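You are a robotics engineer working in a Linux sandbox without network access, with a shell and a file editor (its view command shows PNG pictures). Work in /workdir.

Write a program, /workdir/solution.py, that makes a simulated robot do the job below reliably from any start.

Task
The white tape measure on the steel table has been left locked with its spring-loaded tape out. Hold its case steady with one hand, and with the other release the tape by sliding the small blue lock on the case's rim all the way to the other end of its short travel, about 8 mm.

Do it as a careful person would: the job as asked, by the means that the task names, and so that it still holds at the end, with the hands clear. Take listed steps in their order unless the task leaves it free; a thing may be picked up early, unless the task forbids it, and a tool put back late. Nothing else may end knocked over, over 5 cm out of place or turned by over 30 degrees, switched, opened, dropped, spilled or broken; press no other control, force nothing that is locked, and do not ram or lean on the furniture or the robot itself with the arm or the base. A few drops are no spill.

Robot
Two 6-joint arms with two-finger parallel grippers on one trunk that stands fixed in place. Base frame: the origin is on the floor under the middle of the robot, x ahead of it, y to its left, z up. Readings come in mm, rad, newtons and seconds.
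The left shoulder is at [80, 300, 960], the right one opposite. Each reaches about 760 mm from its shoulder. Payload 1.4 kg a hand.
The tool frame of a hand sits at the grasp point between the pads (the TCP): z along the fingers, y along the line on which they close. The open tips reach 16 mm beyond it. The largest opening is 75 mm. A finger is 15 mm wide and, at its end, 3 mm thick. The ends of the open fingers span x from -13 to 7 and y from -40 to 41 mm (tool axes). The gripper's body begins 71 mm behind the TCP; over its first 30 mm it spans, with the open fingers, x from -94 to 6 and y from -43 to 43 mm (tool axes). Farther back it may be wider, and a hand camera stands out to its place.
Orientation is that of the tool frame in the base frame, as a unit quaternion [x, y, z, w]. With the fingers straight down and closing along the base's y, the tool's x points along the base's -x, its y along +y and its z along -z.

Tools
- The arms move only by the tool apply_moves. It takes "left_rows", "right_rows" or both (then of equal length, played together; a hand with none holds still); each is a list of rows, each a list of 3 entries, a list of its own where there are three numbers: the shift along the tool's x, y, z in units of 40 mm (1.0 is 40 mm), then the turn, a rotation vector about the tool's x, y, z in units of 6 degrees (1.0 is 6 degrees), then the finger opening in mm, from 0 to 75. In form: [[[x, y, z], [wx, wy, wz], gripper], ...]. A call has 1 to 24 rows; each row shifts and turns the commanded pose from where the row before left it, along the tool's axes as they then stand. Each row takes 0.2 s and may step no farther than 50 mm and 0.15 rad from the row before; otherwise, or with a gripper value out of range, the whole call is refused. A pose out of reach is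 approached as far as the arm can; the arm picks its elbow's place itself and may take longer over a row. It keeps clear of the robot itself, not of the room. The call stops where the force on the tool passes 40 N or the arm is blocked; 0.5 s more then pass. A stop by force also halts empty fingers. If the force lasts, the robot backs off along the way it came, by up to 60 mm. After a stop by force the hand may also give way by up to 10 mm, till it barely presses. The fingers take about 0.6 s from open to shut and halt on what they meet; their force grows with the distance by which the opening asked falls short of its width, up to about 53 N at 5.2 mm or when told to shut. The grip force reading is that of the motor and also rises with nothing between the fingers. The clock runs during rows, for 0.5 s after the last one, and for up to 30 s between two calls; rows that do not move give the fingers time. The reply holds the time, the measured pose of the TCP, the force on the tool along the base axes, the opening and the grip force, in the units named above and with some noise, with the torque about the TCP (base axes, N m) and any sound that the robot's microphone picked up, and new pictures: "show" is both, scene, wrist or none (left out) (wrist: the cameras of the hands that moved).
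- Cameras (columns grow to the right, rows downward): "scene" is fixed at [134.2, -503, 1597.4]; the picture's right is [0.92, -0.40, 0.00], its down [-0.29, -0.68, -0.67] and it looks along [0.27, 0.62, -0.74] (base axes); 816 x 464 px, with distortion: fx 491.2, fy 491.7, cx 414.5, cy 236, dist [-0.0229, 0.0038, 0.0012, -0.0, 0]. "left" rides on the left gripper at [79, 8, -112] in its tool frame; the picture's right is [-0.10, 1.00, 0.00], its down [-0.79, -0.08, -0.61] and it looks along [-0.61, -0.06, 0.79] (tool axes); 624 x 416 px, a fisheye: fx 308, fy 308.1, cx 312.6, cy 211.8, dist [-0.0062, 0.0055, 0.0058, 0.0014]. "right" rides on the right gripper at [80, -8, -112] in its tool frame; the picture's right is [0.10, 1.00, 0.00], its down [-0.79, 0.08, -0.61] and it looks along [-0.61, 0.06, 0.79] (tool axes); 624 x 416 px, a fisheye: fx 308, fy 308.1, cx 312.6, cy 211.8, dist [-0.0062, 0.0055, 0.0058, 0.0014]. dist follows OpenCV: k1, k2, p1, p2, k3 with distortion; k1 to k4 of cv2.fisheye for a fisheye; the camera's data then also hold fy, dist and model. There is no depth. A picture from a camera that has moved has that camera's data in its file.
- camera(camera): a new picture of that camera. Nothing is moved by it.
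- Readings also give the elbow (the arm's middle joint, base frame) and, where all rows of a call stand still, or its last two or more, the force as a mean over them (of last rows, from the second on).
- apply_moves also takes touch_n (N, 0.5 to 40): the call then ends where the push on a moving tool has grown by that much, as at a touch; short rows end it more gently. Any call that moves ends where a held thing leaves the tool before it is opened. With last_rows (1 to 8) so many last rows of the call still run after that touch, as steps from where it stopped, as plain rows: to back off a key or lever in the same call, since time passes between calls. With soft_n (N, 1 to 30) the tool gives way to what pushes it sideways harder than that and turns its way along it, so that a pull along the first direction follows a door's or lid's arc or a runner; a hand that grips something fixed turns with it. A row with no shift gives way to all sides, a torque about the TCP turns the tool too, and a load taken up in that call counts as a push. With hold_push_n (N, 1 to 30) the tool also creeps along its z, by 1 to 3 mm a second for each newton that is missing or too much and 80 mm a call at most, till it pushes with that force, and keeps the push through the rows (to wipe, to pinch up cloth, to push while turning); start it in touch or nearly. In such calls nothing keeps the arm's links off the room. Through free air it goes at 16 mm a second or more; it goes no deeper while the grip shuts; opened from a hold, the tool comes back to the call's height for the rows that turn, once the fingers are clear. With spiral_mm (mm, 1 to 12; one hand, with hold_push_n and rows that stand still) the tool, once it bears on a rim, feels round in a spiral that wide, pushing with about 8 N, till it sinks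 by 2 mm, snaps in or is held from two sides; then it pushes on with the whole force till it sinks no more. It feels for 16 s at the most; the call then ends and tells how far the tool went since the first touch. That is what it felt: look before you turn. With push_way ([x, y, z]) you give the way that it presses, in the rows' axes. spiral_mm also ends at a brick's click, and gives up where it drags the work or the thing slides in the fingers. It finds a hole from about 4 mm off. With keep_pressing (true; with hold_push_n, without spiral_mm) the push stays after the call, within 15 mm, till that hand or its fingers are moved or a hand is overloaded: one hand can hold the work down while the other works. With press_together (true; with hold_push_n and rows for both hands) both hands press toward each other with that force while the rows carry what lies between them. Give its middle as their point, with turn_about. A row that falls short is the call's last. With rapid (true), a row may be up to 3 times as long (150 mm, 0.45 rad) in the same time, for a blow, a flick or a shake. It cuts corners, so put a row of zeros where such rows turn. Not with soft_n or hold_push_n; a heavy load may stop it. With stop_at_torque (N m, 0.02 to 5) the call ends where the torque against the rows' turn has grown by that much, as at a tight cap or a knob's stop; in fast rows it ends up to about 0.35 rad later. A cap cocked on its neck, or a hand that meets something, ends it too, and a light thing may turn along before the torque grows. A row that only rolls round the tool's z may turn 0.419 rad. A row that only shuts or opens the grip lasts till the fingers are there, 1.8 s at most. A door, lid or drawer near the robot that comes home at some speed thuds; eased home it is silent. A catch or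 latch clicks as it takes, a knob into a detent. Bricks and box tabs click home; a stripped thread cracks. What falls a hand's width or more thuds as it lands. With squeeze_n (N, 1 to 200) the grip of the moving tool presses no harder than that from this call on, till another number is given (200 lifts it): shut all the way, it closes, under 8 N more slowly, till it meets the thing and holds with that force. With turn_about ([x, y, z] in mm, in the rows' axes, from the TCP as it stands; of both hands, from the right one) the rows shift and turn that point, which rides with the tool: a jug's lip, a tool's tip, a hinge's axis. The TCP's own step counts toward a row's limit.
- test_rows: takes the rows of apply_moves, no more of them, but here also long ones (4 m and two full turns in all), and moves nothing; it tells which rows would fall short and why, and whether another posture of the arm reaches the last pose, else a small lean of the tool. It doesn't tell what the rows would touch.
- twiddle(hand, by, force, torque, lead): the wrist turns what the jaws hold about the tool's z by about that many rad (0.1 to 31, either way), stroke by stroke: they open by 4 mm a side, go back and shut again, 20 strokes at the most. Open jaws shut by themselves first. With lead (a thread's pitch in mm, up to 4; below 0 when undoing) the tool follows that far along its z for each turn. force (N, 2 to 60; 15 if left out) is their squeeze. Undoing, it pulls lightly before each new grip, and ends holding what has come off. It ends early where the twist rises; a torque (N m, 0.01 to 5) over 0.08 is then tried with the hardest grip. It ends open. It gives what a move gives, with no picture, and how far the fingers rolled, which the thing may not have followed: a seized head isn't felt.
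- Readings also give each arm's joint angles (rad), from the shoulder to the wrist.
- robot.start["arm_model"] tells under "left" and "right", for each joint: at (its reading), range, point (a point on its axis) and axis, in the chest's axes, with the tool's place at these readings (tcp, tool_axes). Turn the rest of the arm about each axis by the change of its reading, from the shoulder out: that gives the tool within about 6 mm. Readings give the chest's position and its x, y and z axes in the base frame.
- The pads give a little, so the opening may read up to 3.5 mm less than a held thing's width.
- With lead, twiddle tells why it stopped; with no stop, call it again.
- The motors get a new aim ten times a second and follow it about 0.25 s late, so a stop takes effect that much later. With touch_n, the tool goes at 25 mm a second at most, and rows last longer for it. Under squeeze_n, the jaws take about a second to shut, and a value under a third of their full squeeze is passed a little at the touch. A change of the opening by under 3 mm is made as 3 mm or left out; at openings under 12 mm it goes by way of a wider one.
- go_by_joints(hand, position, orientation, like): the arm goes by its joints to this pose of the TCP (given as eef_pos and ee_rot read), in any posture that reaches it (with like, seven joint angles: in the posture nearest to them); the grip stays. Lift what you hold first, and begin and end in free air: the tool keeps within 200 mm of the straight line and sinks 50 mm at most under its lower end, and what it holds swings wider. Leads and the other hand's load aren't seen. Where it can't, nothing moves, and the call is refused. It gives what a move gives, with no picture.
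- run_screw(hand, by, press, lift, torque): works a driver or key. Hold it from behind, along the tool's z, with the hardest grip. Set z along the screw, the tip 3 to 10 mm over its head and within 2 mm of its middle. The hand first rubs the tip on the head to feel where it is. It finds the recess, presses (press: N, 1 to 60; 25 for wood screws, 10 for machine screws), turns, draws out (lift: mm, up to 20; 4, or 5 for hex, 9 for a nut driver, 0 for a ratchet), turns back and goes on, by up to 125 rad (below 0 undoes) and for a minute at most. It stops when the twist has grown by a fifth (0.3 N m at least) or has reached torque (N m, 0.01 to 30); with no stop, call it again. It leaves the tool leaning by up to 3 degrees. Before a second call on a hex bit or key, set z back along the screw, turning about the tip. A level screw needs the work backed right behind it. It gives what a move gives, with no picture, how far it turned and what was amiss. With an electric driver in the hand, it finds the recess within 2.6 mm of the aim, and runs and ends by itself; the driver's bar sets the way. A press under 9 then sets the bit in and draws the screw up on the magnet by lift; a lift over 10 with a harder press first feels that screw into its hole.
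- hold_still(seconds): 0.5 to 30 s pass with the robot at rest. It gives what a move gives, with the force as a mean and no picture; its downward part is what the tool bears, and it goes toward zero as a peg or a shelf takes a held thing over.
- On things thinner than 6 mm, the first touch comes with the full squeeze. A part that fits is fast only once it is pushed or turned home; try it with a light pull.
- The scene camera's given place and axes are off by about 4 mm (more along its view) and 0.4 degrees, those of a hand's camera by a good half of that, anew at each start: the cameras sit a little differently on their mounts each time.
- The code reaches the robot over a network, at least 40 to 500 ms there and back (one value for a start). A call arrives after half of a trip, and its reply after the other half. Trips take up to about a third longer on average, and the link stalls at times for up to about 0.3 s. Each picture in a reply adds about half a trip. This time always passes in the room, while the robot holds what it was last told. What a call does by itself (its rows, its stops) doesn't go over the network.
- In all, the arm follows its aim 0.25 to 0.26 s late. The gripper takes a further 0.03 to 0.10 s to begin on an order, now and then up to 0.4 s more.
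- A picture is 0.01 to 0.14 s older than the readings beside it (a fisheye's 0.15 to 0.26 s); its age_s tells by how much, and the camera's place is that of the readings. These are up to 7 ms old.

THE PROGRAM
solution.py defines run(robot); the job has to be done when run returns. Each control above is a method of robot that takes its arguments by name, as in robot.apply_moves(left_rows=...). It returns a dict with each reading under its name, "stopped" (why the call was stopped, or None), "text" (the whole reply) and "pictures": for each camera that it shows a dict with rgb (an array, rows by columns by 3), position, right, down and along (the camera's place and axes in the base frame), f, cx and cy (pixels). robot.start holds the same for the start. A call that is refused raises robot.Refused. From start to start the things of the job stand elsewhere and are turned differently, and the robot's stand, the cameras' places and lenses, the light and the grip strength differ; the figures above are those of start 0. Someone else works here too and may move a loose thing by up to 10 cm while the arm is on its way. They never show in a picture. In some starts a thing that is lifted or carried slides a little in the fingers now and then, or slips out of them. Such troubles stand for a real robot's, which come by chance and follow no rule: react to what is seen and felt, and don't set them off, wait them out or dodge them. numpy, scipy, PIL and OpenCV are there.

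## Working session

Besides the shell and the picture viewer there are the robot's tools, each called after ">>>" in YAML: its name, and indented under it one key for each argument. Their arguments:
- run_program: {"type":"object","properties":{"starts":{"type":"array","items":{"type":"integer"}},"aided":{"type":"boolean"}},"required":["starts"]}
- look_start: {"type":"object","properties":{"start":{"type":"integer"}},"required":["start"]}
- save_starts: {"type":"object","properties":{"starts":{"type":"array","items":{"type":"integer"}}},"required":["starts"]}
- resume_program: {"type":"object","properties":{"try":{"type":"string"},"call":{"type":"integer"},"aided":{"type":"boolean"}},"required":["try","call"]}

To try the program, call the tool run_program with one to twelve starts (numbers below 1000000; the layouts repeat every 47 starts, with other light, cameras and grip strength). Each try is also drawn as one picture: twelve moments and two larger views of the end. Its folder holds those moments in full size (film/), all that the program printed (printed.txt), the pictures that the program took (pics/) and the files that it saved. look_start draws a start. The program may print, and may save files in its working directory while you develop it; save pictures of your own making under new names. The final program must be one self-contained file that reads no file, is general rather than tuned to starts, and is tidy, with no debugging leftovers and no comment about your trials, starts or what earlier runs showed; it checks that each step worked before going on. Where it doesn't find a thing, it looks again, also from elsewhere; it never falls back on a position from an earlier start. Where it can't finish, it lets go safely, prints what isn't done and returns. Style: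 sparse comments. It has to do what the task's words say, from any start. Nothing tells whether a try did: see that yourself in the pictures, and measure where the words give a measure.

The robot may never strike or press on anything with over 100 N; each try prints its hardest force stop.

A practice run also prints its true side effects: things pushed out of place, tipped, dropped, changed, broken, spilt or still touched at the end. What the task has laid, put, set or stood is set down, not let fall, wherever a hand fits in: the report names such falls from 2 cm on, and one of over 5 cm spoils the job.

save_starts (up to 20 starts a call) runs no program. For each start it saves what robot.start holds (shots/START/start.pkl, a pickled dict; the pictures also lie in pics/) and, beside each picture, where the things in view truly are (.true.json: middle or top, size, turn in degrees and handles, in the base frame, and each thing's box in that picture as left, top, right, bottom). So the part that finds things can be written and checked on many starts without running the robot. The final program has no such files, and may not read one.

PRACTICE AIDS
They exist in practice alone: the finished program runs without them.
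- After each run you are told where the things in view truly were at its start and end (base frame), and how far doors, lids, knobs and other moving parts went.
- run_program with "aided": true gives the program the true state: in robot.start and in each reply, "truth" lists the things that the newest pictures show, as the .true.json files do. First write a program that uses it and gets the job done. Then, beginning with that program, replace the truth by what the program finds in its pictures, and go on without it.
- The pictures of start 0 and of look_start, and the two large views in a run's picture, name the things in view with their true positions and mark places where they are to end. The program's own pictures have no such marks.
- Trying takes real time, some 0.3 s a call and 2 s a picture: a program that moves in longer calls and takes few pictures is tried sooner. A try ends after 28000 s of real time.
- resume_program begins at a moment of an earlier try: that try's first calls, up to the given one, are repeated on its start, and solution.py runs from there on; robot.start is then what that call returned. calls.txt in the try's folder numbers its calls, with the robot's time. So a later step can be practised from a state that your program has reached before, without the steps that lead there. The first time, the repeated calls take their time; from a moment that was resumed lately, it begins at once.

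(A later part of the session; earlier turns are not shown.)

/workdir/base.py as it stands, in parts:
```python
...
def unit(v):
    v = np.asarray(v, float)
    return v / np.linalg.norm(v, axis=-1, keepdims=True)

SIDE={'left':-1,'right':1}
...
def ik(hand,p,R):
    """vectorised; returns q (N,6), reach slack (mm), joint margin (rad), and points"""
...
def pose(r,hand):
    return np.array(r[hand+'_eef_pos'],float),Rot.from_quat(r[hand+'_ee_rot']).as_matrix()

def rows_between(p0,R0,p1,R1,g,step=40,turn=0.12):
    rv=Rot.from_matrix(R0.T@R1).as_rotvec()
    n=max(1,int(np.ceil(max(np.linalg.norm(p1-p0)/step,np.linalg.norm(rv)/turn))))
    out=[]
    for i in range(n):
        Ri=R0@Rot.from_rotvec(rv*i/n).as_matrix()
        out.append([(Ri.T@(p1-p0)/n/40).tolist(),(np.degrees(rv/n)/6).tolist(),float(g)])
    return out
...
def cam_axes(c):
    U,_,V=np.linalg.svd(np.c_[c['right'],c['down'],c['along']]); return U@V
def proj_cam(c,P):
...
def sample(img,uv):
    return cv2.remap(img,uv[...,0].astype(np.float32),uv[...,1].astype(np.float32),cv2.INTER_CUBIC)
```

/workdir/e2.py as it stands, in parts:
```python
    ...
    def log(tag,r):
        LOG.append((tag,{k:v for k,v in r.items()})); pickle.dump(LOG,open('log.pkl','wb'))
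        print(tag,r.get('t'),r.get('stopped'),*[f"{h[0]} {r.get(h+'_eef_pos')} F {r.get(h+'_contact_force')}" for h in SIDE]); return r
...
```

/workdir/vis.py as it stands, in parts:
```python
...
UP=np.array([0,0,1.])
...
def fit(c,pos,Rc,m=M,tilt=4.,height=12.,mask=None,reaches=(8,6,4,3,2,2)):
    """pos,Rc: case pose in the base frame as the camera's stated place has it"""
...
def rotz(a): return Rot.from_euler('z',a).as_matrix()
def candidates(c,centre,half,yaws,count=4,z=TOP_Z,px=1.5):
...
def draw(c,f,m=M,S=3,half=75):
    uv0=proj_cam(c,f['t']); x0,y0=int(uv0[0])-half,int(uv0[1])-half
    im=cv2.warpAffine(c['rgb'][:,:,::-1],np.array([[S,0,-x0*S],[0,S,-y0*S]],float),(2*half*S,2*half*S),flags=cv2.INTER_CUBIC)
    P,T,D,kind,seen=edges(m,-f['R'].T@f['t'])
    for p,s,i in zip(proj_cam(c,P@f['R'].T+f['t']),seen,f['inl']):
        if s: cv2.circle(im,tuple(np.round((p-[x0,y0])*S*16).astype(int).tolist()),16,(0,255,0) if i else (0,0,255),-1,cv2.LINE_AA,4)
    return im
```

View /workdir/view/a.png

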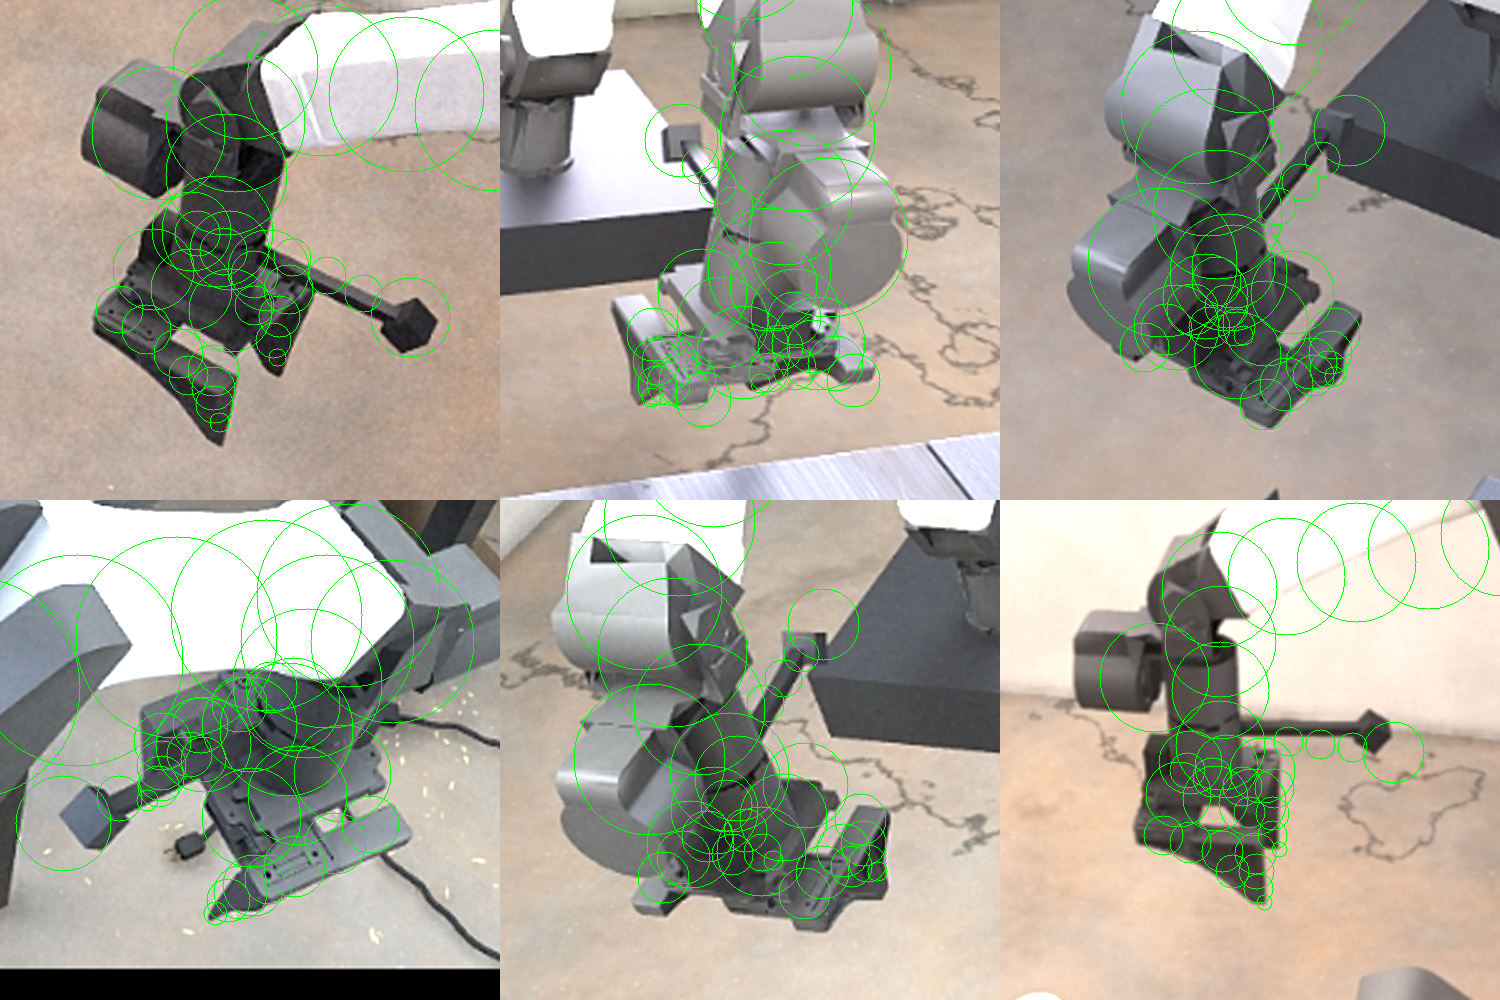

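```bash
cd /workdir; cat > plan.py <<'E'
def hand_balls(w):
    b=[(x,s*(w/2+y),z,r) for s in (-1,1) for x,y,z,r in ((0,0,10,7),(-6,0,-4,13),(-7,4,-24,15),(-27,4,-22,14),(-7,9,-46,17),(-34,9,-44,17),(-60,9,-50,17),(-82,9,-54,16))]
    b+=[(x,y,-78,27) for x in (-74,-44,-14) for y in (-23,23)]
    b+=[(-44,0,-112,36),(-44,0,-160,38),(88,0,-122,26),(60,0,-124,13),(35,0,-124,13),(10,0,-124,13)]
    return np.array(b,float)
def arm_balls(hand,p,R,w):
    q=ik(hand,p,R)[0]; s=SIDE[hand]; az=s*q[:,0]; n=len(q)
    e=np.c_[np.cos(az),np.sin(az),np.zeros(n)]; up=np.array([0,0,1.])
    d=lambda a: e*np.sin(a)[:,None]+up*np.cos(a)[:,None]
    S=np.array([60,-300.*s,960])+20*e; E=S+264*d(q[:,1]); W=E+252.24*d(q[:,1]+q[:,2]-.2402); pitch=q[:,1:4].sum(1)
    b=hand_balls(w); H=np.atleast_2d(p)[:,None]+np.einsum('nij,kj->nki',R.reshape(-1,3,3),b[:,:3])
    A=np.stack([W+74*d(pitch)+62*d(pitch-np.pi/2),W+40*d(pitch),W]+[W+(E-W)*t for t in (.2,.4,.6,.8,1)],1)
    return np.concatenate([H,A],1),np.r_[b[:,3],[42]*8]

def finger_cloud():
    pts=[]
    for d in np.r_[np.arange(0,24,1.2),np.arange(24,56,3)]:
        h=2+.157*d+.27*max(d-30,0); lo=-5.5-.93*d
        xs=np.linspace(lo,6.3,int((6.3-lo)/(1.5 if d<24 else 4))+2)
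        pts+=[(x,s*h,16-d) for x in xs for s in (-1,1)]+[(x,y,16-d) for x in (lo,6.3) for y in np.linspace(-h,h,5)[1:-1]]
    return np.array(pts)
FINGER=finger_cloud(); TIP=np.array([.4,0,16])
LOCK_END,LOCK_OUT,LOCK_H,WALL,TRAVEL=26.,45.,7.,38.3,8.
def wall_y(x,z):
    r=28.7-4+np.sqrt(np.maximum(16-np.maximum(z-16,0)**2,0)); dx=np.maximum(x-11.4,0)
    return np.where((z<20)&(dx<r),WALL-28.7+np.sqrt(np.maximum(r*r-dx*dx,0)),-99)

def orientations(step=12):
    out=[]
    for tilt in np.radians(np.arange(0,86,step*.8)):
        n=max(1,int(round(360*np.sin(tilt)/step)))
        for az in np.arange(n)*2*np.pi/n:
            out.append(Rot.from_euler('ZYZ',[[az,np.pi-tilt,r] for r in np.radians(np.arange(0,360,15))]).as_matrix())
    return np.concatenate(out)

def push_poses(Rs):
    """TCP at first touch, in case axes, and how forgiving the touch is"""
    out=[]
    for R in Rs:
        F=FINGER@R.T; tip=TIP@R.T
        low=F[:30,2].min(); dz=-low-4+0
        F=F+[0,0,dz]; near=F[F[:,2]<21]
        dx=LOCK_END-F[:30,0].min()
        for _ in range(2):
            dy=max((wall_y(near[:,0]+dx-TRAVEL,near[:,2])-near[:,1]).max(),WALL-1-F[:30,1].min())+.5
            def touch(a,b):
                s=(near[:,1]+dy+a<LOCK_OUT)&(near[:,1]+dy+a>WALL-1)&(abs(near[:,2]+b)<LOCK_H)
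                return near[s,0].min() if s.any() else np.nan
            x0=touch(0,0)
            if np.isnan(x0): break
            dx=LOCK_END-x0
        ys=np.array([touch(a,0) for a in range(8)])
        depth=np.sum(~np.isnan(ys))
        sy=(touch(3,0)-x0)/3; sz=(touch(0,4)-touch(0,-2))/6
        out.append([dx,dy,dz,depth,sy,sz,(wall_y(near[:,0]+dx-TRAVEL,near[:,2])-near[:,1]).max()-dy])
    return np.array(out)
E
cat > t3.py <<'E'
from base import *
exec(open('vis.py').read()); exec(open('plan.py').read())
import json,time
Rs=orientations(); t0=time.time(); PP=push_poses(Rs); print(len(Rs),len(FINGER),time.time()-t0)
pickle.dump((Rs,PP),open('pp.pkl','wb'))
b=hand_balls(0)
low=(np.einsum('nj,kj->nk',Rs[:,2],b[:,:3])-b[:,3])[:,np.linalg.norm(b[:,:3],axis=1)>30].min(1)+PP[:,2]+20
eye=Rs@np.array([80,0,-112])+PP[:,:3]-[0,0,20]; elev=np.degrees(np.arcsin(unit(eye)[:,2]))
good=(PP[:,3]>=6)&(PP[:,4]<.5)&(abs(PP[:,5])<.5)&(low>15)&(elev>15)
ok=(PP[:,3]>=4)&(PP[:,4]<.7)&(abs(PP[:,5])<.7)&(low>15)&(elev>15)
print(good.sum(),ok.sum())
LAY=[]
for s in range(47):
    t=[t for t in json.load(open(f'shots/{s}/pics/000_scene.true.json'))['things'] if t['name'].endswith('measure')][0]
    Rc=rotz(np.radians(t['yaw'])); ce=np.array(t['centre']); o=f"{s} {ce[:2]} n {(t['yaw']+90+180)%360-180:.0f} "; LAY.append((ce,t['yaw']))
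    for h in SIDE:
        q,sl,mg=ik(h,PP[:,:3]@Rc.T+ce,Rc@Rs); fe=mg>.15
        o+=f"| {h} d {np.linalg.norm(ce[:2]-[60,-300*SIDE[h]])-20:.0f} good {np.sum(good&fe&(sl>20)):4d} ok {np.sum(ok&fe&(sl>10)):4d} best {sl[good&fe].max() if (good&fe).any() else -99:4.0f} {sl[ok&fe].max() if (ok&fe).any() else -99:4.0f} "
    print(o)
pickle.dump(LAY,open('lay.pkl','wb'))
E
python3 t3.py
```

```text
3672 1144 1.1129324436187744
284 376
0 [493. 166.] n -150 | left d 433 good   56 ok  103 best  342  342 | right d 616 good   29 ok   41 best  133  145 
1 [ 561. -106.] n -4 | left d 625 good    0 ok    0 best -151 -122 | right d 517 good   14 ok   29 best  105  105 
2 [556.  23.] n 27 | left d 548 good    0 ok    0 best  -60  -20 | right d 572 good    0 ok    0 best  -21  -21 
3 [508.  75.] n -52 | left d 481 good   34 ok   56 best  137  137 | right d 564 good   62 ok   77 best  196  196 
4 [547.  43.] n -91 | left d 531 good   59 ok   75 best  201  201 | right d 576 good   45 ok   74 best  204  204 
5 [621. 244.] n -59 | left d 544 good   40 ok   55 best  168  168 | right d 761 good    0 ok    0 best    9    9 
6 [627. -58.] n 96 | left d 651 good    0 ok    1 best  -11   29 | right d 596 good    0 ok    0 best  -78  -41 
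7 [621. 186.] n 23 | left d 552 good    0 ok    0 best  -82  -53 | right d 722 good    0 ok    0 best -114 -114 
8 [518.   9.] n -58 | left d 523 good   11 ok   25 best  101  101 | right d 532 good   77 ok   99 best  227  227 
9 [609.  33.] n -15 | left d 590 good    0 ok    0 best -113 -103 | right d 622 good    6 ok    8 best   75   75 
10 [610.  63.] n -75 | left d 579 good   19 ok   30 best  130  130 | right d 639 good   30 ok   41 best  132  132 
11 [523. -38.] n -133 | left d 553 good   68 ok   89 best  210  210 | right d 512 good   73 ok  106 best  265  265 
12 [494.  72.] n -139 | left d 470 good   90 ok  136 best  299  299 | right d 552 good   67 ok  100 best  220  220 
13 [534. 101.] n 155 | left d 494 good   94 ok  133 best  274  274 | right d 601 good    0 ok    3 best   -9   26 
14 [471. -89.] n -9 | left d 546 good    0 ok    0 best  -75  -47 | right d 442 good   85 ok  108 best  211  211 
15 [491. -78.] n 149 | left d 553 good   63 ok   95 best  222  222 | right d 465 good   62 ok  102 best  131  175 
16 [572. 105.] n -151 | left d 528 good   52 ok   93 best  252  252 | right d 633 good   25 ok   37 best  131  134 
17 [540. -17.] n -65 | left d 555 good    9 ok   15 best   93   93 | right d 537 good   75 ok  102 best  224  224 
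18 [564. 228.] n -143 | left d 489 good   52 ok   95 best  288  288 | right d 710 good    4 ok    8 best   55   58 
19 [520. -52.] n -56 | left d 559 good    1 ok    2 best   41   41 | right d 503 good   94 ok  117 best  251  251 
20 [609. 156.] n -171 | left d 548 good   52 ok   83 best  233  233 | right d 694 good    1 ok    4 best   23   47 
21 [497.  76.] n -51 | left d 471 good   43 ok   65 best  141  141 | right d 556 good   65 ok   80 best  204  204 
22 [499.  84.] n -69 | left d 469 good   73 ok   96 best  208  208 | right d 563 good   62 ok   91 best  208  208 
23 [601. 121.] n 130 | left d 550 good   44 ok   67 best  156  184 | right d 666 good    0 ok    0 best -111  -79 
24 [588. 194.] n -75 | left d 519 good   65 ok   85 best  214  214 | right d 703 good    8 ok   10 best   74   74 
25 [527. 143.] n 128 | left d 473 good   91 ok  125 best  221  252 | right d 624 good    0 ok    0 best  -83  -49 
26 [620.  31.] n 156 | left d 601 good   42 ok   62 best  172  172 | right d 631 good    0 ok    4 best   -3   38 
27 [541. 277.] n 41 | left d 462 good    0 ok    9 best   11   45 | right d 731 good    0 ok    0 best -156 -156 
28 [513.  52.] n 36 | left d 496 good    0 ok    7 best    1   40 | right d 554 good    0 ok    0 best  -22  -22 
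29 [541.  99.] n -8 | left d 501 good    0 ok    0 best  -29  -24 | right d 605 good   10 ok   15 best   95   95 
30 [584. 244.] n -33 | left d 507 good   23 ok   36 best  120  120 | right d 735 good    0 ok    2 best   17   17 
31 [520. -26.] n -97 | left d 544 good   50 ok   66 best  186  186 | right d 515 good   56 ok   99 best  264  264 
32 [485. 185.] n -138 | left d 420 good   75 ok  126 best  351  351 | right d 625 good   32 ok   43 best  142  142 
33 [638.  12.] n -141 | left d 626 good   29 ok   45 best  150  150 | right d 637 good   27 ok   34 best  140  140 
34 [631.  31.] n 114 | left d 611 good    8 ok   23 best   68  101 | right d 640 good    0 ok    0 best -100  -65 
35 [611. -29.] n 39 | left d 622 good    0 ok    0 best -107  -70 | right d 594 good    0 ok    0 best -117 -109 
36 [631.  77.] n 121 | left d 593 good   17 ok   31 best   96  127 | right d 664 good    0 ok    0 best -117  -83 
37 [526. -42.] n 154 | left d 558 good   62 ok   90 best  218  218 | right d 513 good   32 ok   67 best  102  146 
38 [482.  12.] n 179 | left d 491 good   55 ok   94 best  287  287 | right d 505 good   63 ok   98 best  177  211 
39 [522. 185.] n 126 | left d 456 good   93 ok  127 best  210  248 | right d 650 good    0 ok    0 best -117  -81 
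40 [492.  93.] n 41 | left d 459 good    3 ok   24 best   39   77 | right d 564 good    0 ok    0 best  -34  -34 
41 [637.  78.] n -23 | left d 598 good    0 ok    0 best  -62  -62 | right d 670 good    3 ok    4 best   53   53 
42 [548. 169.] n -134 | left d 485 good   74 ok  118 best  288  288 | right d 657 good   23 ok   27 best  117  117 
43 [608. -53.] n 109 | left d 632 good    4 ok   13 best   58   89 | right d 581 good    0 ok    0 best  -42   -8 
44 [533. -19.] n 33 | left d 551 good    0 ok    0 best  -45   -7 | right d 530 good    0 ok    0 best  -20  -20 
45 [616.  22.] n 77 | left d 602 good    0 ok    0 best  -34   -5 | right d 623 good    0 ok    0 best -139 -103 
46 [651. -93.] n -173 | left d 690 good    5 ok    7 best   89   89 | right d 606 good   35 ok   50 best  152  159 
```

```bash
cd /workdir; cat > tips.py <<'E'
FM=dict(x0=6.3,zt=16.,t0=2.2,s1=.157,x1=-5.5,s2=.93,e=0.,e2=0.)
def finger_edges(w,m=FM):
    """silhouette of the open fingers seen from their own camera: points, tangents, outward"""
    P,T,D=[],[],[]
    for s in (-1,1):
        y=s*(w/2+m['e'])
        for d in np.linspace(1.5,26,14):
            P.append((m['x0'],y+s*(m['t0']+m['s1']*d),m['zt']-d)); T.append((0,s*m['s1'],-1)); D.append((0,s,0))
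        for d in np.linspace(2,26,14):
            P.append((m['x1']-m['s2']*d,y+s*m['e2']*d,m['zt']-d)); T.append((-m['s2'],0,-1)); D.append((0,-s,0))
        for x in np.linspace(m['x0']-2,m['x1']+2,5):
            P.append((x,y,m['zt'])); T.append((1,0,0)); D.append((0,-s,0))
        for k in (.35,.5,.65):
            P.append((m['x0'],y+s*m['t0']*k,m['zt'])); T.append((0,1,0)); D.append((0,0,1))
    return np.array(P),np.array(T,float),np.array(D,float)

def mount_shift(c,p,R,w,m=FM,dbg=False):
    """how far the camera truly sits from its stated place, in tool axes"""
    A=R.T@cam_axes(c); eye=R.T@(c['position']-p); P,T,D=finger_edges(w,m)
    img=c['rgb'].astype(np.float32).mean(2); img=np.log(cv2.GaussianBlur(img,(0,0),.7)+15)
    at=lambda Q,x: proj_cam(c,(Q-eye-x)@A)
    uv=at(P,0); tan=unit(at(P+T*.3,0)-uv); nrm=np.c_[-tan[:,1],tan[:,0]]; nrm*=np.sign(((at(P+D*.3,0)-uv)*nrm).sum(1))[:,None]
    grid=np.stack(np.meshgrid(np.arange(-8,8.1,.5),np.arange(-8,8.1,.5),np.arange(-10,10.1,1)),-1).reshape(-1,3)@A.T
    U=at(P[None],grid[:,None]); step=sample(img,U+nrm)-sample(img,U-nrm)
    sc=np.minimum(np.maximum(step,-.4*step),.25).mean(1); x=grid[sc.argmax()]
    s=np.arange(-2.5,2.51,.25)
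    for _ in range(3):
        uv=at(P,x); g=sample(img,uv[:,None]+nrm[:,None]*s[:,None]); g=np.exp(g); d=abs(g[:,4:]-g[:,:-4]); k=d.argmax(1)
        wt=np.maximum(d-.6*d.max(1,keepdims=True),0); off=(wt*s[2:-2]).sum(1)/(wt.sum(1)+1e-6)
        ok=(k>0)&(k<d.shape[1]-1)&(d.max(1)>3)
        J=np.stack([((at(P,x+e*.01)-uv)*nrm).sum(1)/.01 for e in np.eye(3)],1)
        W=ok/(1+(off/.6)**2)**2
        x=x+np.linalg.solve(J.T@(J*W[:,None])+.01*np.eye(3),J.T@(W*off))
    share=float((ok&(abs(off)<.7)).mean())
    if dbg: return x,share,dict(obs=uv+nrm*off[:,None],nrm=nrm,W=W,A=A,eye=eye,uv=at(P,x))
    return x,share
E
cat > t4.py <<'E'
from base import *
exec(open('tips.py').read())
D=[]
for s in range(60):
    d=pickle.load(open(f'shots/{s}/start.pkl','rb'))
    for h in SIDE: D.append((s,h,d['pictures'][h],*pose(d,h),d[h+'_gripper_width']))
for h in SIDE:
    e=np.array([R.T@(c['position']-p) for s,hh,c,p,R,w in D if hh==h]); print(h,e.mean(0),e.std(0))
m=dict(FM); keys=['x0','zt','t0','s1','x1','s2','e','e2']
for rnd in range(4):
    H=np.zeros((8,8)); b=np.zeros(8); out=[]
    for s,h,c,p,R,w in D:
        x,sh,z=mount_shift(c,p,R,w,m,True); out.append((x,sh,z))
        if sh<.5 and rnd>0: continue
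        def F(v):
            mm={**m,**{k:m[k]+a for k,a in zip(keys,v[3:])}}
            return np.r_[((z['obs']-proj_cam(c,(finger_edges(w,mm)[0]-z['eye']-x-v[:3])@z['A']))*z['nrm']).sum(1),(x+v[:3])/2.5]
        e=F(np.zeros(11)); J=np.array([(F(d*.001)-e)/.001 for d in np.eye(11)]).T; W=np.r_[z['W']*4,1,1,1]
        Hh=J.T@(J*W[:,None]); bb=J.T@(W*e); S=np.linalg.solve(Hh[:3,:3],Hh[:3,3:]); H+=Hh[3:,3:]-Hh[3:,:3]@S; b+=bb[3:]-S.T@bb[:3]
    pr=np.diag([1000,1000,.1,.1,.1,.1,.1,.1]); v=-np.linalg.solve(H+pr,b)
    for k,a in zip(keys,v): m[k]+=a
    X=np.array([o[0] for o in out]); print({k:round(float(v),3) for k,v in m.items()},X.mean(0),X.std(0),np.percentile([o[1] for o in out],[0,5,20,50]))
T=[]
for i in np.argsort([o[1] for o in out])[[0,1,2,3,4,5,10,60]]:
    s,h,c,p,R,w=D[i]; print(s,h,out[i][:2]); S=3
    im=cv2.resize(cv2.convertScaleAbs(c['rgb'][145:245,190:430,::-1],alpha=1.5),None,fx=S,fy=S,interpolation=cv2.INTER_CUBIC)
    for u in out[i][2]['uv']: cv2.circle(im,tuple(((u-[190,145]+.5)*S-.5).round().astype(int).tolist()),1,(0,255,0),-1)
    T.append(im)
cv2.imwrite('view/a.png',np.vstack([np.hstack(T[i*2:i*2+2]) for i in range(4)]))
E
time python3 t4.py
```

```text
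left [  79.45    7.91 -112.46] [0.88 0.88 0.21]
right [  79.55   -7.75 -112.3 ] [0.51 0.5  0.18]
{'x0': 6.293, 'zt': 15.994, 't0': 2.453, 's1': 0.173, 'x1': -5.956, 's2': 0.932, 'e': 0.437, 'e2': 0.023} [-1.11  0.32  2.43] [1.96 1.61 2.39] [0.4  0.46 0.56 0.65]
{'x0': 6.285, 'zt': 15.987, 't0': 2.611, 's1': 0.177, 'x1': -5.917, 's2': 0.928, 'e': 0.339, 'e2': 0.03} [0.37 0.31 0.3 ] [2.01 1.65 2.36] [0.51 0.61 0.71 0.85]
{'x0': 6.276, 'zt': 15.98, 't0': 2.684, 's1': 0.178, 'x1': -5.954, 's2': 0.919, 'e': 0.303, 'e2': 0.032} [0.44 0.31 0.38] [2.01 1.65 2.39] [0.53 0.62 0.74 0.86]
{'x0': 6.266, 'zt': 15.973, 't0': 2.716, 's1': 0.178, 'x1': -5.988, 's2': 0.912, 'e': 0.285, 'e2': 0.033} [0.49 0.3  0.38] [2.02 1.65 2.4 ] [0.51 0.62 0.74 0.89]
14 left (array([ 0.81, -0.5 , -5.33]), 0.5138888888888888)
42 left (array([ 3.24,  1.17, -1.47]), 0.5972222222222222)
1 left (array([-0.99,  1.25,  1.37]), 0.6111111111111112)
11 left (array([ 3.05,  1.82, -1.84]), 0.625)
30 left (array([ 4.19, -0.09, -0.28]), 0.625)
22 left (array([1.39, 0.71, 1.21]), 0.625)
18 left (array([-1.02,  2.6 , -0.35]), 0.6666666666666666)
26 left (array([ 1.82, -1.25, -0.31]), 0.8888888888888888)
real	0m45.444s
user	0m46.936s
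sys	0m4.608s
```

View /workdir/view/a.png

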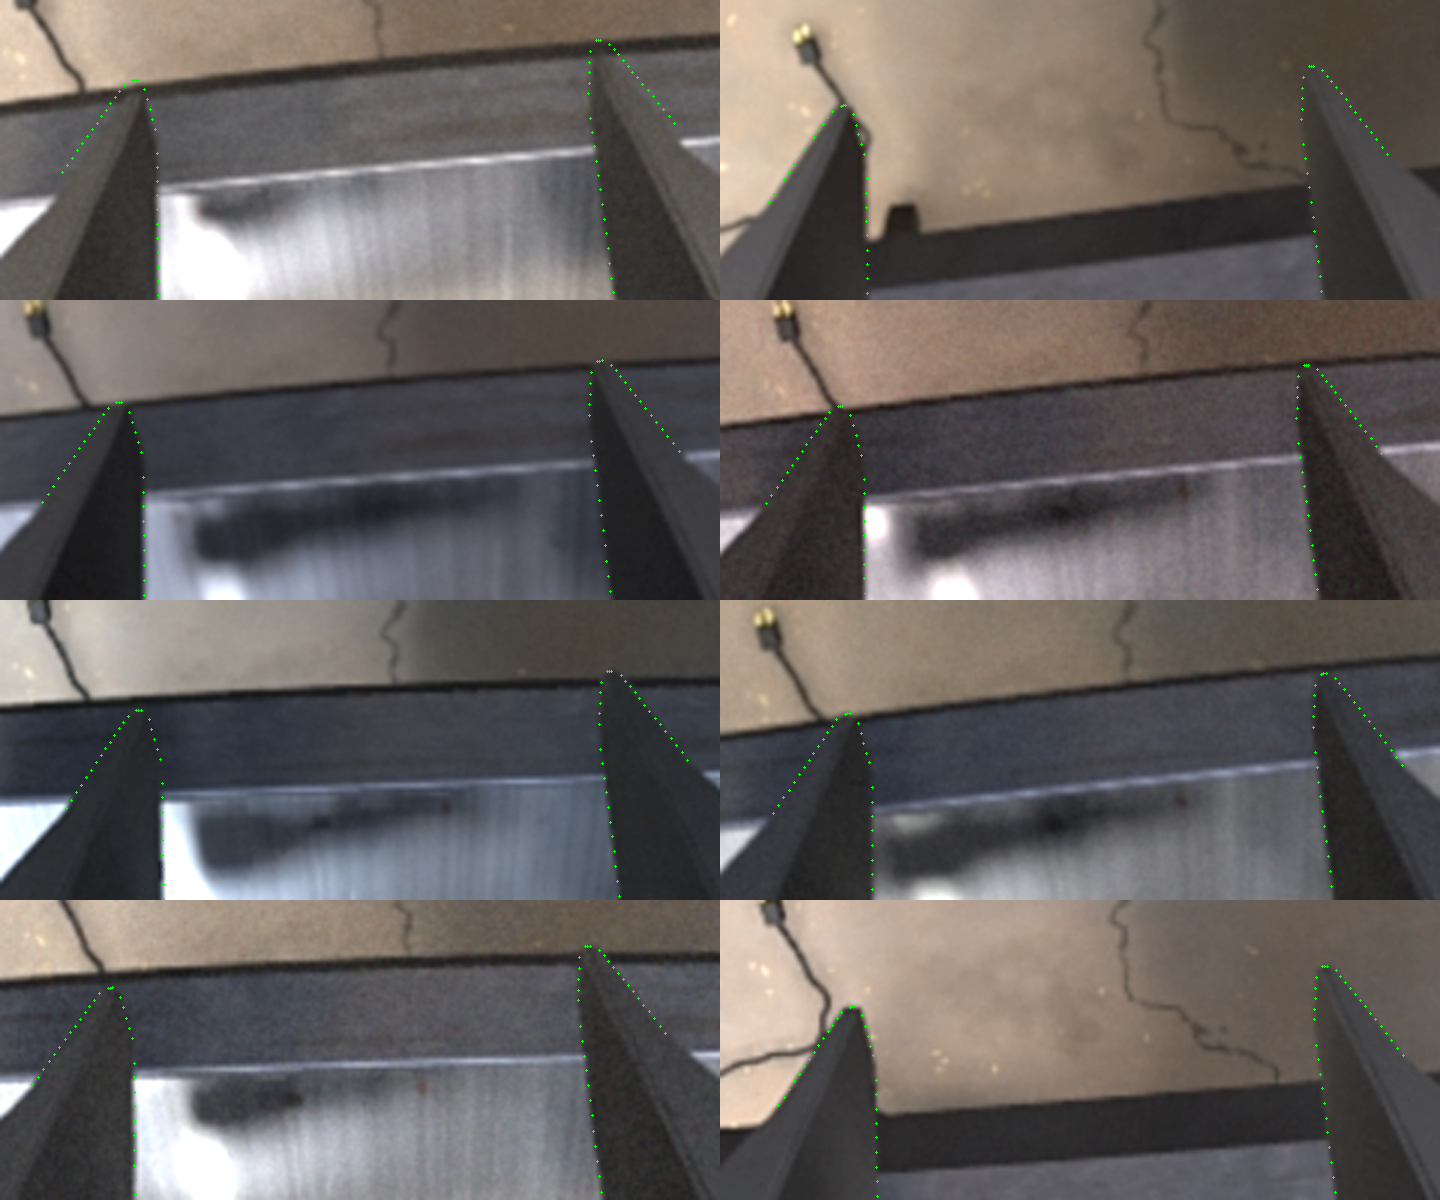

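```bash
cd /workdir; python3 - <<'E'
from base import *
exec(open('tips.py').read())
FM.update({'x0': 6.3, 'zt': 16, 't0': 2.72, 's1': 0.178, 'x1': -6, 's2': 0.91, 'e': 0.285, 'e2': 0.033})
for run,h in (('005_start0','left'),('006_start2','right')):
    L=pickle.load(open(f'runs/{run}/log.pkl','rb'))
    for t,r in L:
        if h+'_eef_pos' in r: last=r
        if t in('case','start'):
            c=r['pictures'][h]; p,R=pose(last,h)
            print(R.T@(c['position']-p),np.degrees(Rot.from_matrix(R.T@cam_axes(c)).as_rotvec()),mount_shift(c,p,R,last[h+'_gripper_width']),last[h+'_gripper_width'])
E
```

```text
[  80.52    8.14 -112.52] [-28.44 -31.41  91.66] (array([-0.37,  1.88, -1.57]), 0.7638888888888888) 75.1
[  80.89    7.98 -112.3 ] [-28.53 -31.43  91.68] (array([-0.68,  1.94, -1.67]), 0.9166666666666666) 75.1
[  80.79    7.99 -112.29] [-28.54 -31.44  91.68] (array([-0.55,  1.93, -1.66]), 0.9305555555555556) 75.1
[  78.53    7.75 -114.66] [-29.23 -31.15  91.94] (array([2.25, 0.95, 0.71]), 0.875) 75.1
[  79.37    8.81 -112.08] [-28.41 -31.33  91.78] (array([ 0.59,  1.22, -2.15]), 0.9166666666666666) 75.1
[  79.4     8.84 -112.49] [-28.38 -31.35  91.7 ] (array([ 0.53,  1.16, -1.53]), 0.9166666666666666) 75.1
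[  79.81    7.04 -112.5 ] [-28.43 -31.44  91.69] (array([ 0.33,  3.03, -1.45]), 0.9027777777777778) 75.1
[  79.75    7.06 -112.62] [-28.45 -31.43  91.7 ] (array([ 0.39,  2.97, -1.31]), 0.9027777777777778) 75.1
[  78.96   -7.7  -112.26] [-30.46 -27.6   81.12] (array([ 2.46, -1.32,  0.14]), 0.9305555555555556) 75.0
[  79.8    -7.2  -111.72] [-30.47 -27.8   81.1 ] (array([ 1.83, -1.51, -0.18]), 0.8611111111111112) 75.0
[  79.49   -8.79 -111.77] [-30.68 -27.61  81.06] (array([ 2.15, -0.68,  0.  ]), 0.9166666666666666) 75.0
[  79.17   -8.46 -111.1 ] [-30.77 -27.81  81.1 ] (array([ 2.97, -0.76, -0.56]), 0.8472222222222222) 75.0
[  78.9    -7.12 -112.07] [-30.55 -27.82  81.25] (array([ 2.94, -1.53,  0.06]), 0.7916666666666666) 75.0
[  78.53   -6.9  -110.33] [-30.51 -27.95  81.07] (array([ 3.44, -1.68, -1.58]), 0.9444444444444444) 75.0
[  79.3    -8.65 -111.43] [-30.67 -27.64  81.08] (array([ 2.58, -0.66, -0.46]), 0.8888888888888888) 75.0
[  78.45   -7.55 -111.74] [-30.47 -27.58  81.15] (array([ 2.92, -1.5 , -0.45]), 0.9861111111111112) 75.0
```

```bash
cd /workdir; cat > ctl.py <<'E'
def fk(hand,q):
    q=np.atleast_2d(q); s=SIDE[hand]; pitch=q[:,1:4].sum(1); fore=q[:,1]+q[:,2]-.2402
    r=20+264*np.sin(q[:,1])+252.24*np.sin(fore)+74*np.sin(pitch); z=264*np.cos(q[:,1])+252.24*np.cos(fore)+74*np.cos(pitch)
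    R=(Rot.from_euler('ZY',np.c_[s*q[:,0],pitch])*Rot.from_euler('XZ',np.c_[s*(q[:,4]-np.pi/2),s*q[:,5]])).as_matrix()
    return np.c_[60+r*np.cos(s*q[:,0]),-300*s+r*np.sin(s*q[:,0]),960+z]+R@np.array([44,0,166.3]),R

def gap(A,ra,B,rb):
    return (np.linalg.norm(A[...,:,None,:]-B[...,None,:,:],axis=-1)-ra[:,None]-rb).min((-1,-2))

class Arm:
    def __init__(s,rig,hand):
        s.rig,s.hand=rig,hand; s.open=75.; s.views=[]; s.eye=None
    @property
    def p(s): return pose(s.rig.last,s.hand)[0]
    @property
    def R(s): return pose(s.rig.last,s.hand)[1]
    @property
    def force(s): return np.array(s.rig.last[s.hand+'_contact_force'])
    def play(s,P,Rs,still=1,**kw):
        rows=[]; p,R=s.p,s.R
        for p1,R1 in zip(P,Rs):
            rows+=rows_between(p,R,p1,R1,s.open,kw.get('step',30),.1); p,R=p1,R1
        kw.pop('step',0)
        rows+=[[[0,0,0],[0,0,0],s.open]]*still
        for i in range(0,len(rows),24):
            r=s.rig.call('apply_moves',**{s.hand+'_rows':rows[i:i+24]},**kw)
            if r['stopped']: break
        return r
    def move(s,p,R,**kw): return s.play([p],[R],**kw)
    def travel(s,p,R):
        q0=ik(s.hand,s.p,s.R)[0][0]; q1=ik(s.hand,p,R)[0][0]; o=s.rig.other(s)
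        B,rb=arm_balls(o.hand,o.p,o.R,o.open); best=None
        for lift in (0,.15,.3,.5):
            t=np.linspace(0,1,40)[1:,None]; Q=q0+(q1-q0)*t; Q[:,1]-=lift*np.sin(np.pi*t[:,0])
            P,Rs=fk(s.hand,Q); A,ra=arm_balls(s.hand,P,Rs,s.open)
            low=(A[...,2]-ra).min(1); clear=min(gap(A,ra,B,rb).min()-15,(low[5:-5]-min(935,low[0],low[-1])).min()+1)
            if best is None or clear>best[0]: best=clear,P,Rs,lift
            if clear>0: break
        print('travel',s.hand,'clear %.0f lift'%best[0],best[3])
        _,P,Rs,_=best; k=max(1,int(np.ceil(max(np.linalg.norm(np.diff(P,axis=0),axis=1).sum()/25,Rot.from_matrix(Rs[:-1].transpose(0,2,1)@Rs[1:]).magnitude().sum()/.085))))
        i=np.unique(np.round(np.linspace(0,len(P)-1,k+1)[1:]).astype(int))
        s.play(P[i],Rs[i]); return s.move(p,R)
    def picture(s):
        c=dict(s.rig.call('camera',camera=s.hand)['pictures'][s.hand])
        if s.eye is None: s.axes=s.R.T@cam_axes(c); s.eye=s.R.T@(c['position']-s.p)
        if s.open==75:
            x,sh=mount_shift(c,s.p,s.R,s.rig.last[s.hand+'_gripper_width']); s.views.append((sh,s.R.T@(c['position']-s.p)+x)); s.eye=max(s.views,key=lambda v:v[0])[1]
        c['position']=s.p+s.R@s.eye; c['right'],c['down'],c['along']=(s.R@s.axes).T
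        return c
    def look(s,tag='',search=25):
        c=s.picture(); pos,Rc=s.case; yaw=np.arctan2(Rc[1,0],Rc[0,0]); fs=[fit(c,pos,Rc)]
        if search:
            p,a,sc=candidates(c,pos[:2],search,yaw+np.radians(np.arange(-12,13,4)),1,z=pos[2]+20)[0]
            fs.append(fit(c,p,rotz(a-yaw)@Rc))
        f=max([f for f in fs if f],key=lambda f:f['n']); s.case=f['pos'],f['Rc']; s.fit=c,f
        print('  look',s.hand,tag,'n',f['n'],np.array(f['share']),'case',f['pos'],np.degrees(Rot.from_matrix(f['Rc']@rotz(-yaw)).as_rotvec())[:2],'yaw %.1f'%np.degrees(np.arctan2(f['Rc'][1,0],f['Rc'][0,0])),'tip',s.in_case()[0]+s.in_case()[1]@TIP,'F',f['Rc'].T@s.force,s.rig.truth())
        s.rig.log.append((tag,s.hand,c,f,s.p,s.R)); return f
    def in_case(s):
        pos,Rc=s.case; return Rc.T@(s.p-pos),Rc.T@s.R
    def aim(s,p,R):
        pos,Rc=s.case; return pos+Rc@p,Rc@R

class Rig:
    def __init__(s,robot):
        s.robot=robot; s.last=robot.start; s.reply=robot.start; s.arms={h:Arm(s,h) for h in SIDE}; s.log=[]
    def other(s,a): return s.arms['left' if a.hand=='right' else 'right']
    def call(s,name,**kw):
        r=getattr(s.robot,name)(**kw); s.reply=r
        if 'left_eef_pos' in r: s.last=r
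        if r.get('stopped'): print('  stopped:',r['stopped'])
        for l in r['text'].split('\n'):
            if name!='camera' and not l.startswith(('t:','left_','right_','chest','left joints','right joints')): print('  >',l[:200])
        return r
    def truth(s):
        t=s.reply.get('truth') or []
        return ' '.join(f"{x['centre'][:2]} {x['yaw']}" if 'yaw' in x else f"lock {x['now']}" for x in t if x['name'].endswith('measure') or 'lock' in x['name'])

def hold_poses():
    P,Rs,W=[],[],[]
    for psi in np.radians(np.arange(0,360,15)):
        for th in np.radians(np.arange(-30,61,10)):
            R=Rot.from_euler('ZY',[psi,np.pi-th]).as_matrix()
            for at in ((0,0),):
                P.append(np.array([*at,20])-R@np.array([6.3 if th>0 else -5.5,0,16])); Rs.append(R); W.append(44)
    return np.array(P),np.array(Rs),np.array(W)

def plan(pos,Rc):
    Rs=orientations(); PP=push_poses(Rs); HP,HR,HW=hold_poses(); best=None
    for sh in SIDE:
        hh='left' if sh=='right' else 'right'
        q,sl,mg=ik(sh,PP[:,:3]@Rc.T+pos,Rc@Rs); A,ra=arm_balls(sh,PP[:,:3]@Rc.T+pos,Rc@Rs,0)
        low=(A[:,16:,2]-ra[16:]).min(1)-865
        eye=Rs@np.array([80,0,-112])+PP[:,:3]-[0,0,20]; elev=np.degrees(np.arcsin(unit(eye)[:,2]))
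        sc=np.minimum(sl,60)/60+np.minimum(mg,.4)/.4+np.minimum(elev,45)/30+np.minimum(low,40)/40-2*np.maximum(PP[:,4],0)-2*abs(PP[:,5])
        ok=(PP[:,3]>=6)&(PP[:,4]<.5)&(abs(PP[:,5])<.5)&(low>15)&(elev>15)&(sl>20)&(mg>.15)
        q2,sl2,mg2=ik(hh,HP@Rc.T+pos,Rc@HR); B,rb=arm_balls(hh,HP@Rc.T+pos,Rc@HR,44)
        low2=(B[:,16:,2]-rb[16:]).min(1)-865
        eye=HR@np.array([80,0,-112])+HP-[0,0,20]; elev2=np.degrees(np.arcsin(unit(eye)[:,2]))
        sc2=np.minimum(sl2,60)/60+np.minimum(mg2,.4)/.4+np.minimum(elev2,45)/30
        ok2=(sl2>20)&(mg2>.15)&(low2>15)&(elev2>10)
        for i in np.flatnonzero(ok):
            j=np.flatnonzero(ok2)
            if not len(j): continue
            g=np.minimum(gap(A[i],ra,B[j],rb),gap(A[i]+[0,0,45],ra,B[j],rb)); s=sc[i]+sc2[j]+np.minimum(g,40)/15-100*(g<10); k=s.argmax()
            if best is None or s[k]>best[0]: best=(s[k],sh,PP[i,:3],Rs[i],hh,HP[j[k]],HR[j[k]],44,dict(gap=g[k],sl=sl[i],mg=mg[i],elev=elev[i],low=low[i],pp=PP[i,3:],sl2=sl2[j[k]],elev2=elev2[j[k]],z=Rs[i][:,2],x=Rs[i][:,0]))
    return best
E
cat > e3.py <<'E'
FM.update({'x0': 6.3, 'zt': 16, 't0': 2.72, 's1': 0.178, 'x1': -6, 's2': 0.91, 'e': 0.285, 'e2': 0.033})
def run(robot):
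    rig=Rig(robot)
    try: job(rig)
    finally: pickle.dump(rig.log,open('log.pkl','wb'))
def job(rig):
    up=[[[0,0,-0.5],[0,0,0],75]]*4+[[[0,0,0],[0,0,0],75]]
    rig.call('apply_moves',left_rows=up,right_rows=up)
    c=rig.robot.start['pictures']['scene']; p,a,sc=candidates(c,(560,80),330,np.radians(np.arange(0,360,6)),1)[0]
    f=fit(c,p,rotz(a),tilt=.3,height=.5,reaches=(3,2,2,1.5)); pos,Rc=f['pos'],rotz(np.arctan2(f['Rc'][1,0],f['Rc'][0,0]))
    for a in rig.arms.values(): a.case=pos,Rc; a.picture()
    _,sh,sp,sR,hh,hp,hR,w,info=plan(pos,Rc); print(sh,info); S,H=rig.arms[sh],rig.arms[hh]
    H.travel(*H.aim(hp+[0,0,50],hR)); H.look('hover'); H.open=w
    H.move(*H.aim(hp+[0,0,20],hR)); H.look('20',0)
    H.move(*H.aim(hp+[0,0,5],hR)); H.look('5',0)
    way=(H.R.T@H.case[1]@-UP).tolist()
    for n in (12,25):
        H.play([],[],still=12,hold_push_n=n,push_way=way,keep_pressing=True); H.look('press%d'%n,0)
    S.travel(*S.aim(sp+[8,8,55],sR)); S.look('hover'); print([v for v in S.views]); S.open=0
    S.move(*S.aim(sp+[8,8,25],sR),still=3); S.look('25',0)
    S.move(*S.aim(sp+[6,5,0],sR)); S.look('0',0)
    S.move(*S.aim(sp+[4,0,0],sR)); S.look('in',0)
    print('target tip',sp+sR@TIP)
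    for i in range(12):
        d=np.array([-2.,0,0]); e=sp-S.in_case()[0]; d[1:]=np.clip(e[1:]*.5,-1,1)
        S.move(S.p+S.case[1]@d,S.R); S.look('push%d'%i,0)
        if i%3==2: rig.call('camera',camera='scene'); H.look('h',0)
    S.move(S.p+S.case[1]@[16,0,0],S.R); S.look('back',0)
    S.move(*S.aim(sp+[8,10,0],sR)); S.move(*S.aim(sp+[8,10,55],sR)); S.look('up',0)
    H.move(*H.aim(hp+[0,0,65],hR),step=10); H.look('up')
E
cat base.py vis.py tips.py plan.py ctl.py e3.py > solution.py
python3 - <<'E'
from solution import *
LAY=pickle.load(open('lay.pkl','rb'))
q=np.array([.3,.5,1.2,.4,1.2,-.7])
for h in SIDE: print(ik(h,*fk(h,q))[0])
for s in (11,31,12,15,3):
    b=plan(LAY[s][0],rotz(np.radians(LAY[s][1]))); print(s,b[0],b[1],{k:np.round(v,2) for k,v in b[-1].items()})
E
```

```text
[[ 0.3  0.5  1.2  0.4  1.2 -0.7]]
[[ 0.3  0.5  1.2  0.4  1.2 -0.7]]
11 7.245522122181113 right {'gap': np.float64(11.49), 'sl': np.float64(184.96), 'mg': np.float64(0.47), 'elev': np.float64(35.03), 'low': np.float64(39.06), 'pp': array([ 8.  ,  0.  ,  0.  , -2.66]), 'sl2': np.float64(64.41), 'elev2': np.float64(10.07), 'z': array([-0.25, -0.57, -0.78]), 'x': array([-0.97,  0.2 ,  0.16])}
31 7.695946522849318 right {'gap': np.float64(28.52), 'sl': np.float64(143.29), 'mg': np.float64(0.36), 'elev': np.float64(47.27), 'low': np.float64(46.11), 'pp': array([ 8.  ,  0.4 ,  0.  , -1.15]), 'sl2': np.float64(51.9), 'elev2': np.float64(10.07), 'z': array([-0.3 , -0.38, -0.88]), 'x': array([ 0.4 , -0.88,  0.24])}
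12 8.874712480752873 right {'gap': np.float64(17.45), 'sl': np.float64(89.42), 'mg': np.float64(0.61), 'elev': np.float64(43.58), 'low': np.float64(53.06), 'pp': array([ 8. ,  0. ,  0. , -0.5]), 'sl2': np.float64(60.35), 'elev2': np.float64(86.26), 'z': array([-0.11, -0.47, -0.88]), 'x': array([-0.99, -0.01,  0.12])}
15 10.145233192091716 left {'gap': np.float64(39.24), 'sl': np.float64(76.89), 'mg': np.float64(0.63), 'elev': np.float64(46.27), 'low': np.float64(46.11), 'pp': array([ 8. ,  0. ,  0. , -2.6]), 'sl2': np.float64(77.54), 'elev2': np.float64(86.26), 'z': array([-0.3 , -0.38, -0.88]), 'x': array([-0.95,  0.2 ,  0.24])}
3 9.97516080352842 right {'gap': np.float64(43.29), 'sl': np.float64(111.7), 'mg': np.float64(0.51), 'elev': np.float64(40.94), 'low': np.float64(39.06), 'pp': array([ 8.  ,  0.  ,  0.  , -0.79]), 'sl2': np.float64(39.31), 'elev2': np.float64(86.26), 'z': array([-0.61, -0.1 , -0.78]), 'x': array([-0.04, -0.99,  0.16])}
```

>>> run_program:
  starts: [15]
  aided: true

```text
start 15: the program crashed; ended at 29 s after 17 calls; force stops 0; side effects: second tape measure is still touched; picture: runs/007_start15/film.png
truly, at the start (base frame, mm): second tape measure middle [491.0, -78.0, 885.0], turned 59.0 degrees; second tape lock slider middle [462.0, -44.0, 885.0], slid to 8.0 (shut 0.0, open 8.0); second fourth tape length middle [543.0, -55.0, 885.0], slid to 35.5 (shut 0.0, open 220.0); second tape hook middle [579.0, 0.0, 885.0], slid to 90.5 (shut 0.0, open 275.0)
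truly, at the end (base frame, mm): second tape measure middle [502.0, -51.0, 885.0], turned 54.0 degrees; second tape lock slider middle [476.0, -15.0, 885.0], slid to 8.0 (shut 0.0, open 8.0); second fourth tape length middle [555.0, -32.0, 885.0], slid to 35.3 (shut 0.0, open 220.0); second tape hook middle [595.0, 20.0, 885.0], slid to 90.3 (shut 0.0, open 275.0)
truly, parts that move: second tape lock slider slides from 0 (shut) to 8 (open) mm: 8 at the start, 8 to 8 on the way, 8 at the end; second fourth tape length slides from 0 (shut) to 220 (open) mm: 35.5 at the start, 35.3 to 35.5 on the way, 35.3 at the end; second tape hook slides from 0 (shut) to 275 (open) mm: 90.5 at the start, 90.3 to 90.5 on the way, 90.3 at the end
left {'gap': np.float64(39.243910640801744), 'sl': np.float64(69.89241064935129), 'mg': np.float64(0.6026677652783363), 'elev': np.float64(46.27097587388253), 'low': np.float64(46.27859487428134), 'pp': array([ 8. ,  0. ,  0. , -2.6]), 'sl2': np.float64(79.18369732686631), 'elev2': np.float64(86.25831466860379), 'z': array([-0.3 , -0.38, -0.88]), 'x': array([-0.95,  0.2 ,  0.24])}
travel right clear 23 lift 0.15
  look right hover n 145 [0.92 0.94 0.   0.  ] case [490.02 -75.9  891.17] [3.36 3.66] yaw 56.7 tip [-8.24 -2.79 69.59] F [-2.93  2.94 -0.71] [491.0, -78.0] 59.0 lock 8.0
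  look right 20 n 120 [0.93 0.67 0.   0.  ] case [491.37 -78.13 891.06] [3.26 3.67] yaw 56.7 tip [ 6.65  4.67 45.43] F [-0.49 -0.24  1.03] [491.0, -78.0] 59.0 lock 8.0
  look right 5 n 111 [0.92 0.58 0.   0.  ] case [492.39 -79.23 890.67] [3.42 3.83] yaw 56.6 tip [ 6.62  4.81 29.13] F [-0.67 -0.4   2.05] [491.0, -78.0] 59.0 lock 8.0
  look right press12 n 48 [0.58 0.14 0.   0.  ] case [489.66 -80.45 889.52] [2.79 3.81] yaw 53.8 tip [16.29  6.31 23.59] F [-0.43 -1.73  8.67] [492.0, -70.0] 56.0 lock 8.0
  look right press25 n 28 [0.25 0.14 0.   0.  ] case [489.38 -77.84 888.76] [ 6.04 -4.03] yaw 52.4 tip [36.16  6.22 20.28] F [-4.49 -0.75 19.33] [501.0, -51.0] 54.0 lock 8.0
travel left clear 5 lift 0.15
Traceback (most recent call last):
  File "solution.py", line 388, in run
    try: job(rig)
         ~~~^^^^^
  File "solution.py", line 403, in job
    S.travel(*S.aim(sp+[8,8,55],sR)); S.look('hover'); print([v for v in S.views]); S.open=0
                                      ~~~~~~^^^^^^^^^
  File "solution.py", line 333, in look
    f=max([f for f in fs if f],key=lambda f:f['n']); s.case=f['pos'],f['Rc']; s.fit=c,f
ValueError: max() iterable argument is empty
```

```bash
cd /workdir; cat > show.py <<'E'
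import sys
from base import *
exec(open('vis.py').read())
L=pickle.load(open(f'runs/{sys.argv[1]}/log.pkl','rb'))
idx=[int(a) for a in sys.argv[2:]] or range(len(L))
T=[]
for i in idx:
    tag,h,c,f,p,R=L[i][:6]; im=draw(c,f,half=110,S=2); cv2.putText(im,f'{i} {h} {tag}',(5,20),0,.6,(0,255,255),2); T.append(im)
n=min(4,len(T))
while len(T)%n: T.append(T[0]*0)
cv2.imwrite('view/a.png',np.vstack([np.hstack(T[i:i+n]) for i in range(0,len(T),n)]))
E
python3 show.py 007_start15 0 2 3 4; cat runs/007_start15/calls.txt | cut -c1-200; python3 - <<'E'
from base import *
L=pickle.load(open('runs/007_start15/log.pkl','rb'))
for tag,h,c,f,p,R in L: print(tag,p,p+R@[6.3,0,16],ik(h,p,R)[0][0].round(3).tolist())
E
```

```text
1 1.6 s apply_moves
2 3.1 s camera
3 3.7 s camera
4 10.4 s apply_moves
5 11.6 s apply_moves
6 11.9 s camera
7 13.6 s apply_moves
8 13.9 s camera
9 15.2 s apply_moves
10 15.7 s camera
11 19.0 s apply_moves
12 19.3 s camera
13 22.6 s apply_moves
14 22.9 s camera
15 27.3 s apply_moves
16 28.5 s apply_moves
17 28.7 s camera
hover [491.9 -96.8 973.8] [492.28 -83.36 963.08] [0.19, 0.625, 1.204, 1.185, 1.063, 1.814]
20 [494.4 -81.8 949.9] [494.47 -67.71 940.05] [0.203, 0.68, 1.241, 1.117, 0.992, 1.871]
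5 [494.3 -82.  933.3] [494.46 -67.91 923.45] [0.203, 0.685, 1.298, 1.051, 0.992, 1.881]
press12 [495.8 -75.  925.9] [496.16 -60.16 917.23] [0.199, 0.684, 1.376, 0.932, 0.917, 1.888]
press25 [504.2 -59.7 924.1] [504.97 -43.72 917.8 ] [0.201, 0.694, 1.466, 0.715, 0.785, 1.918]
```

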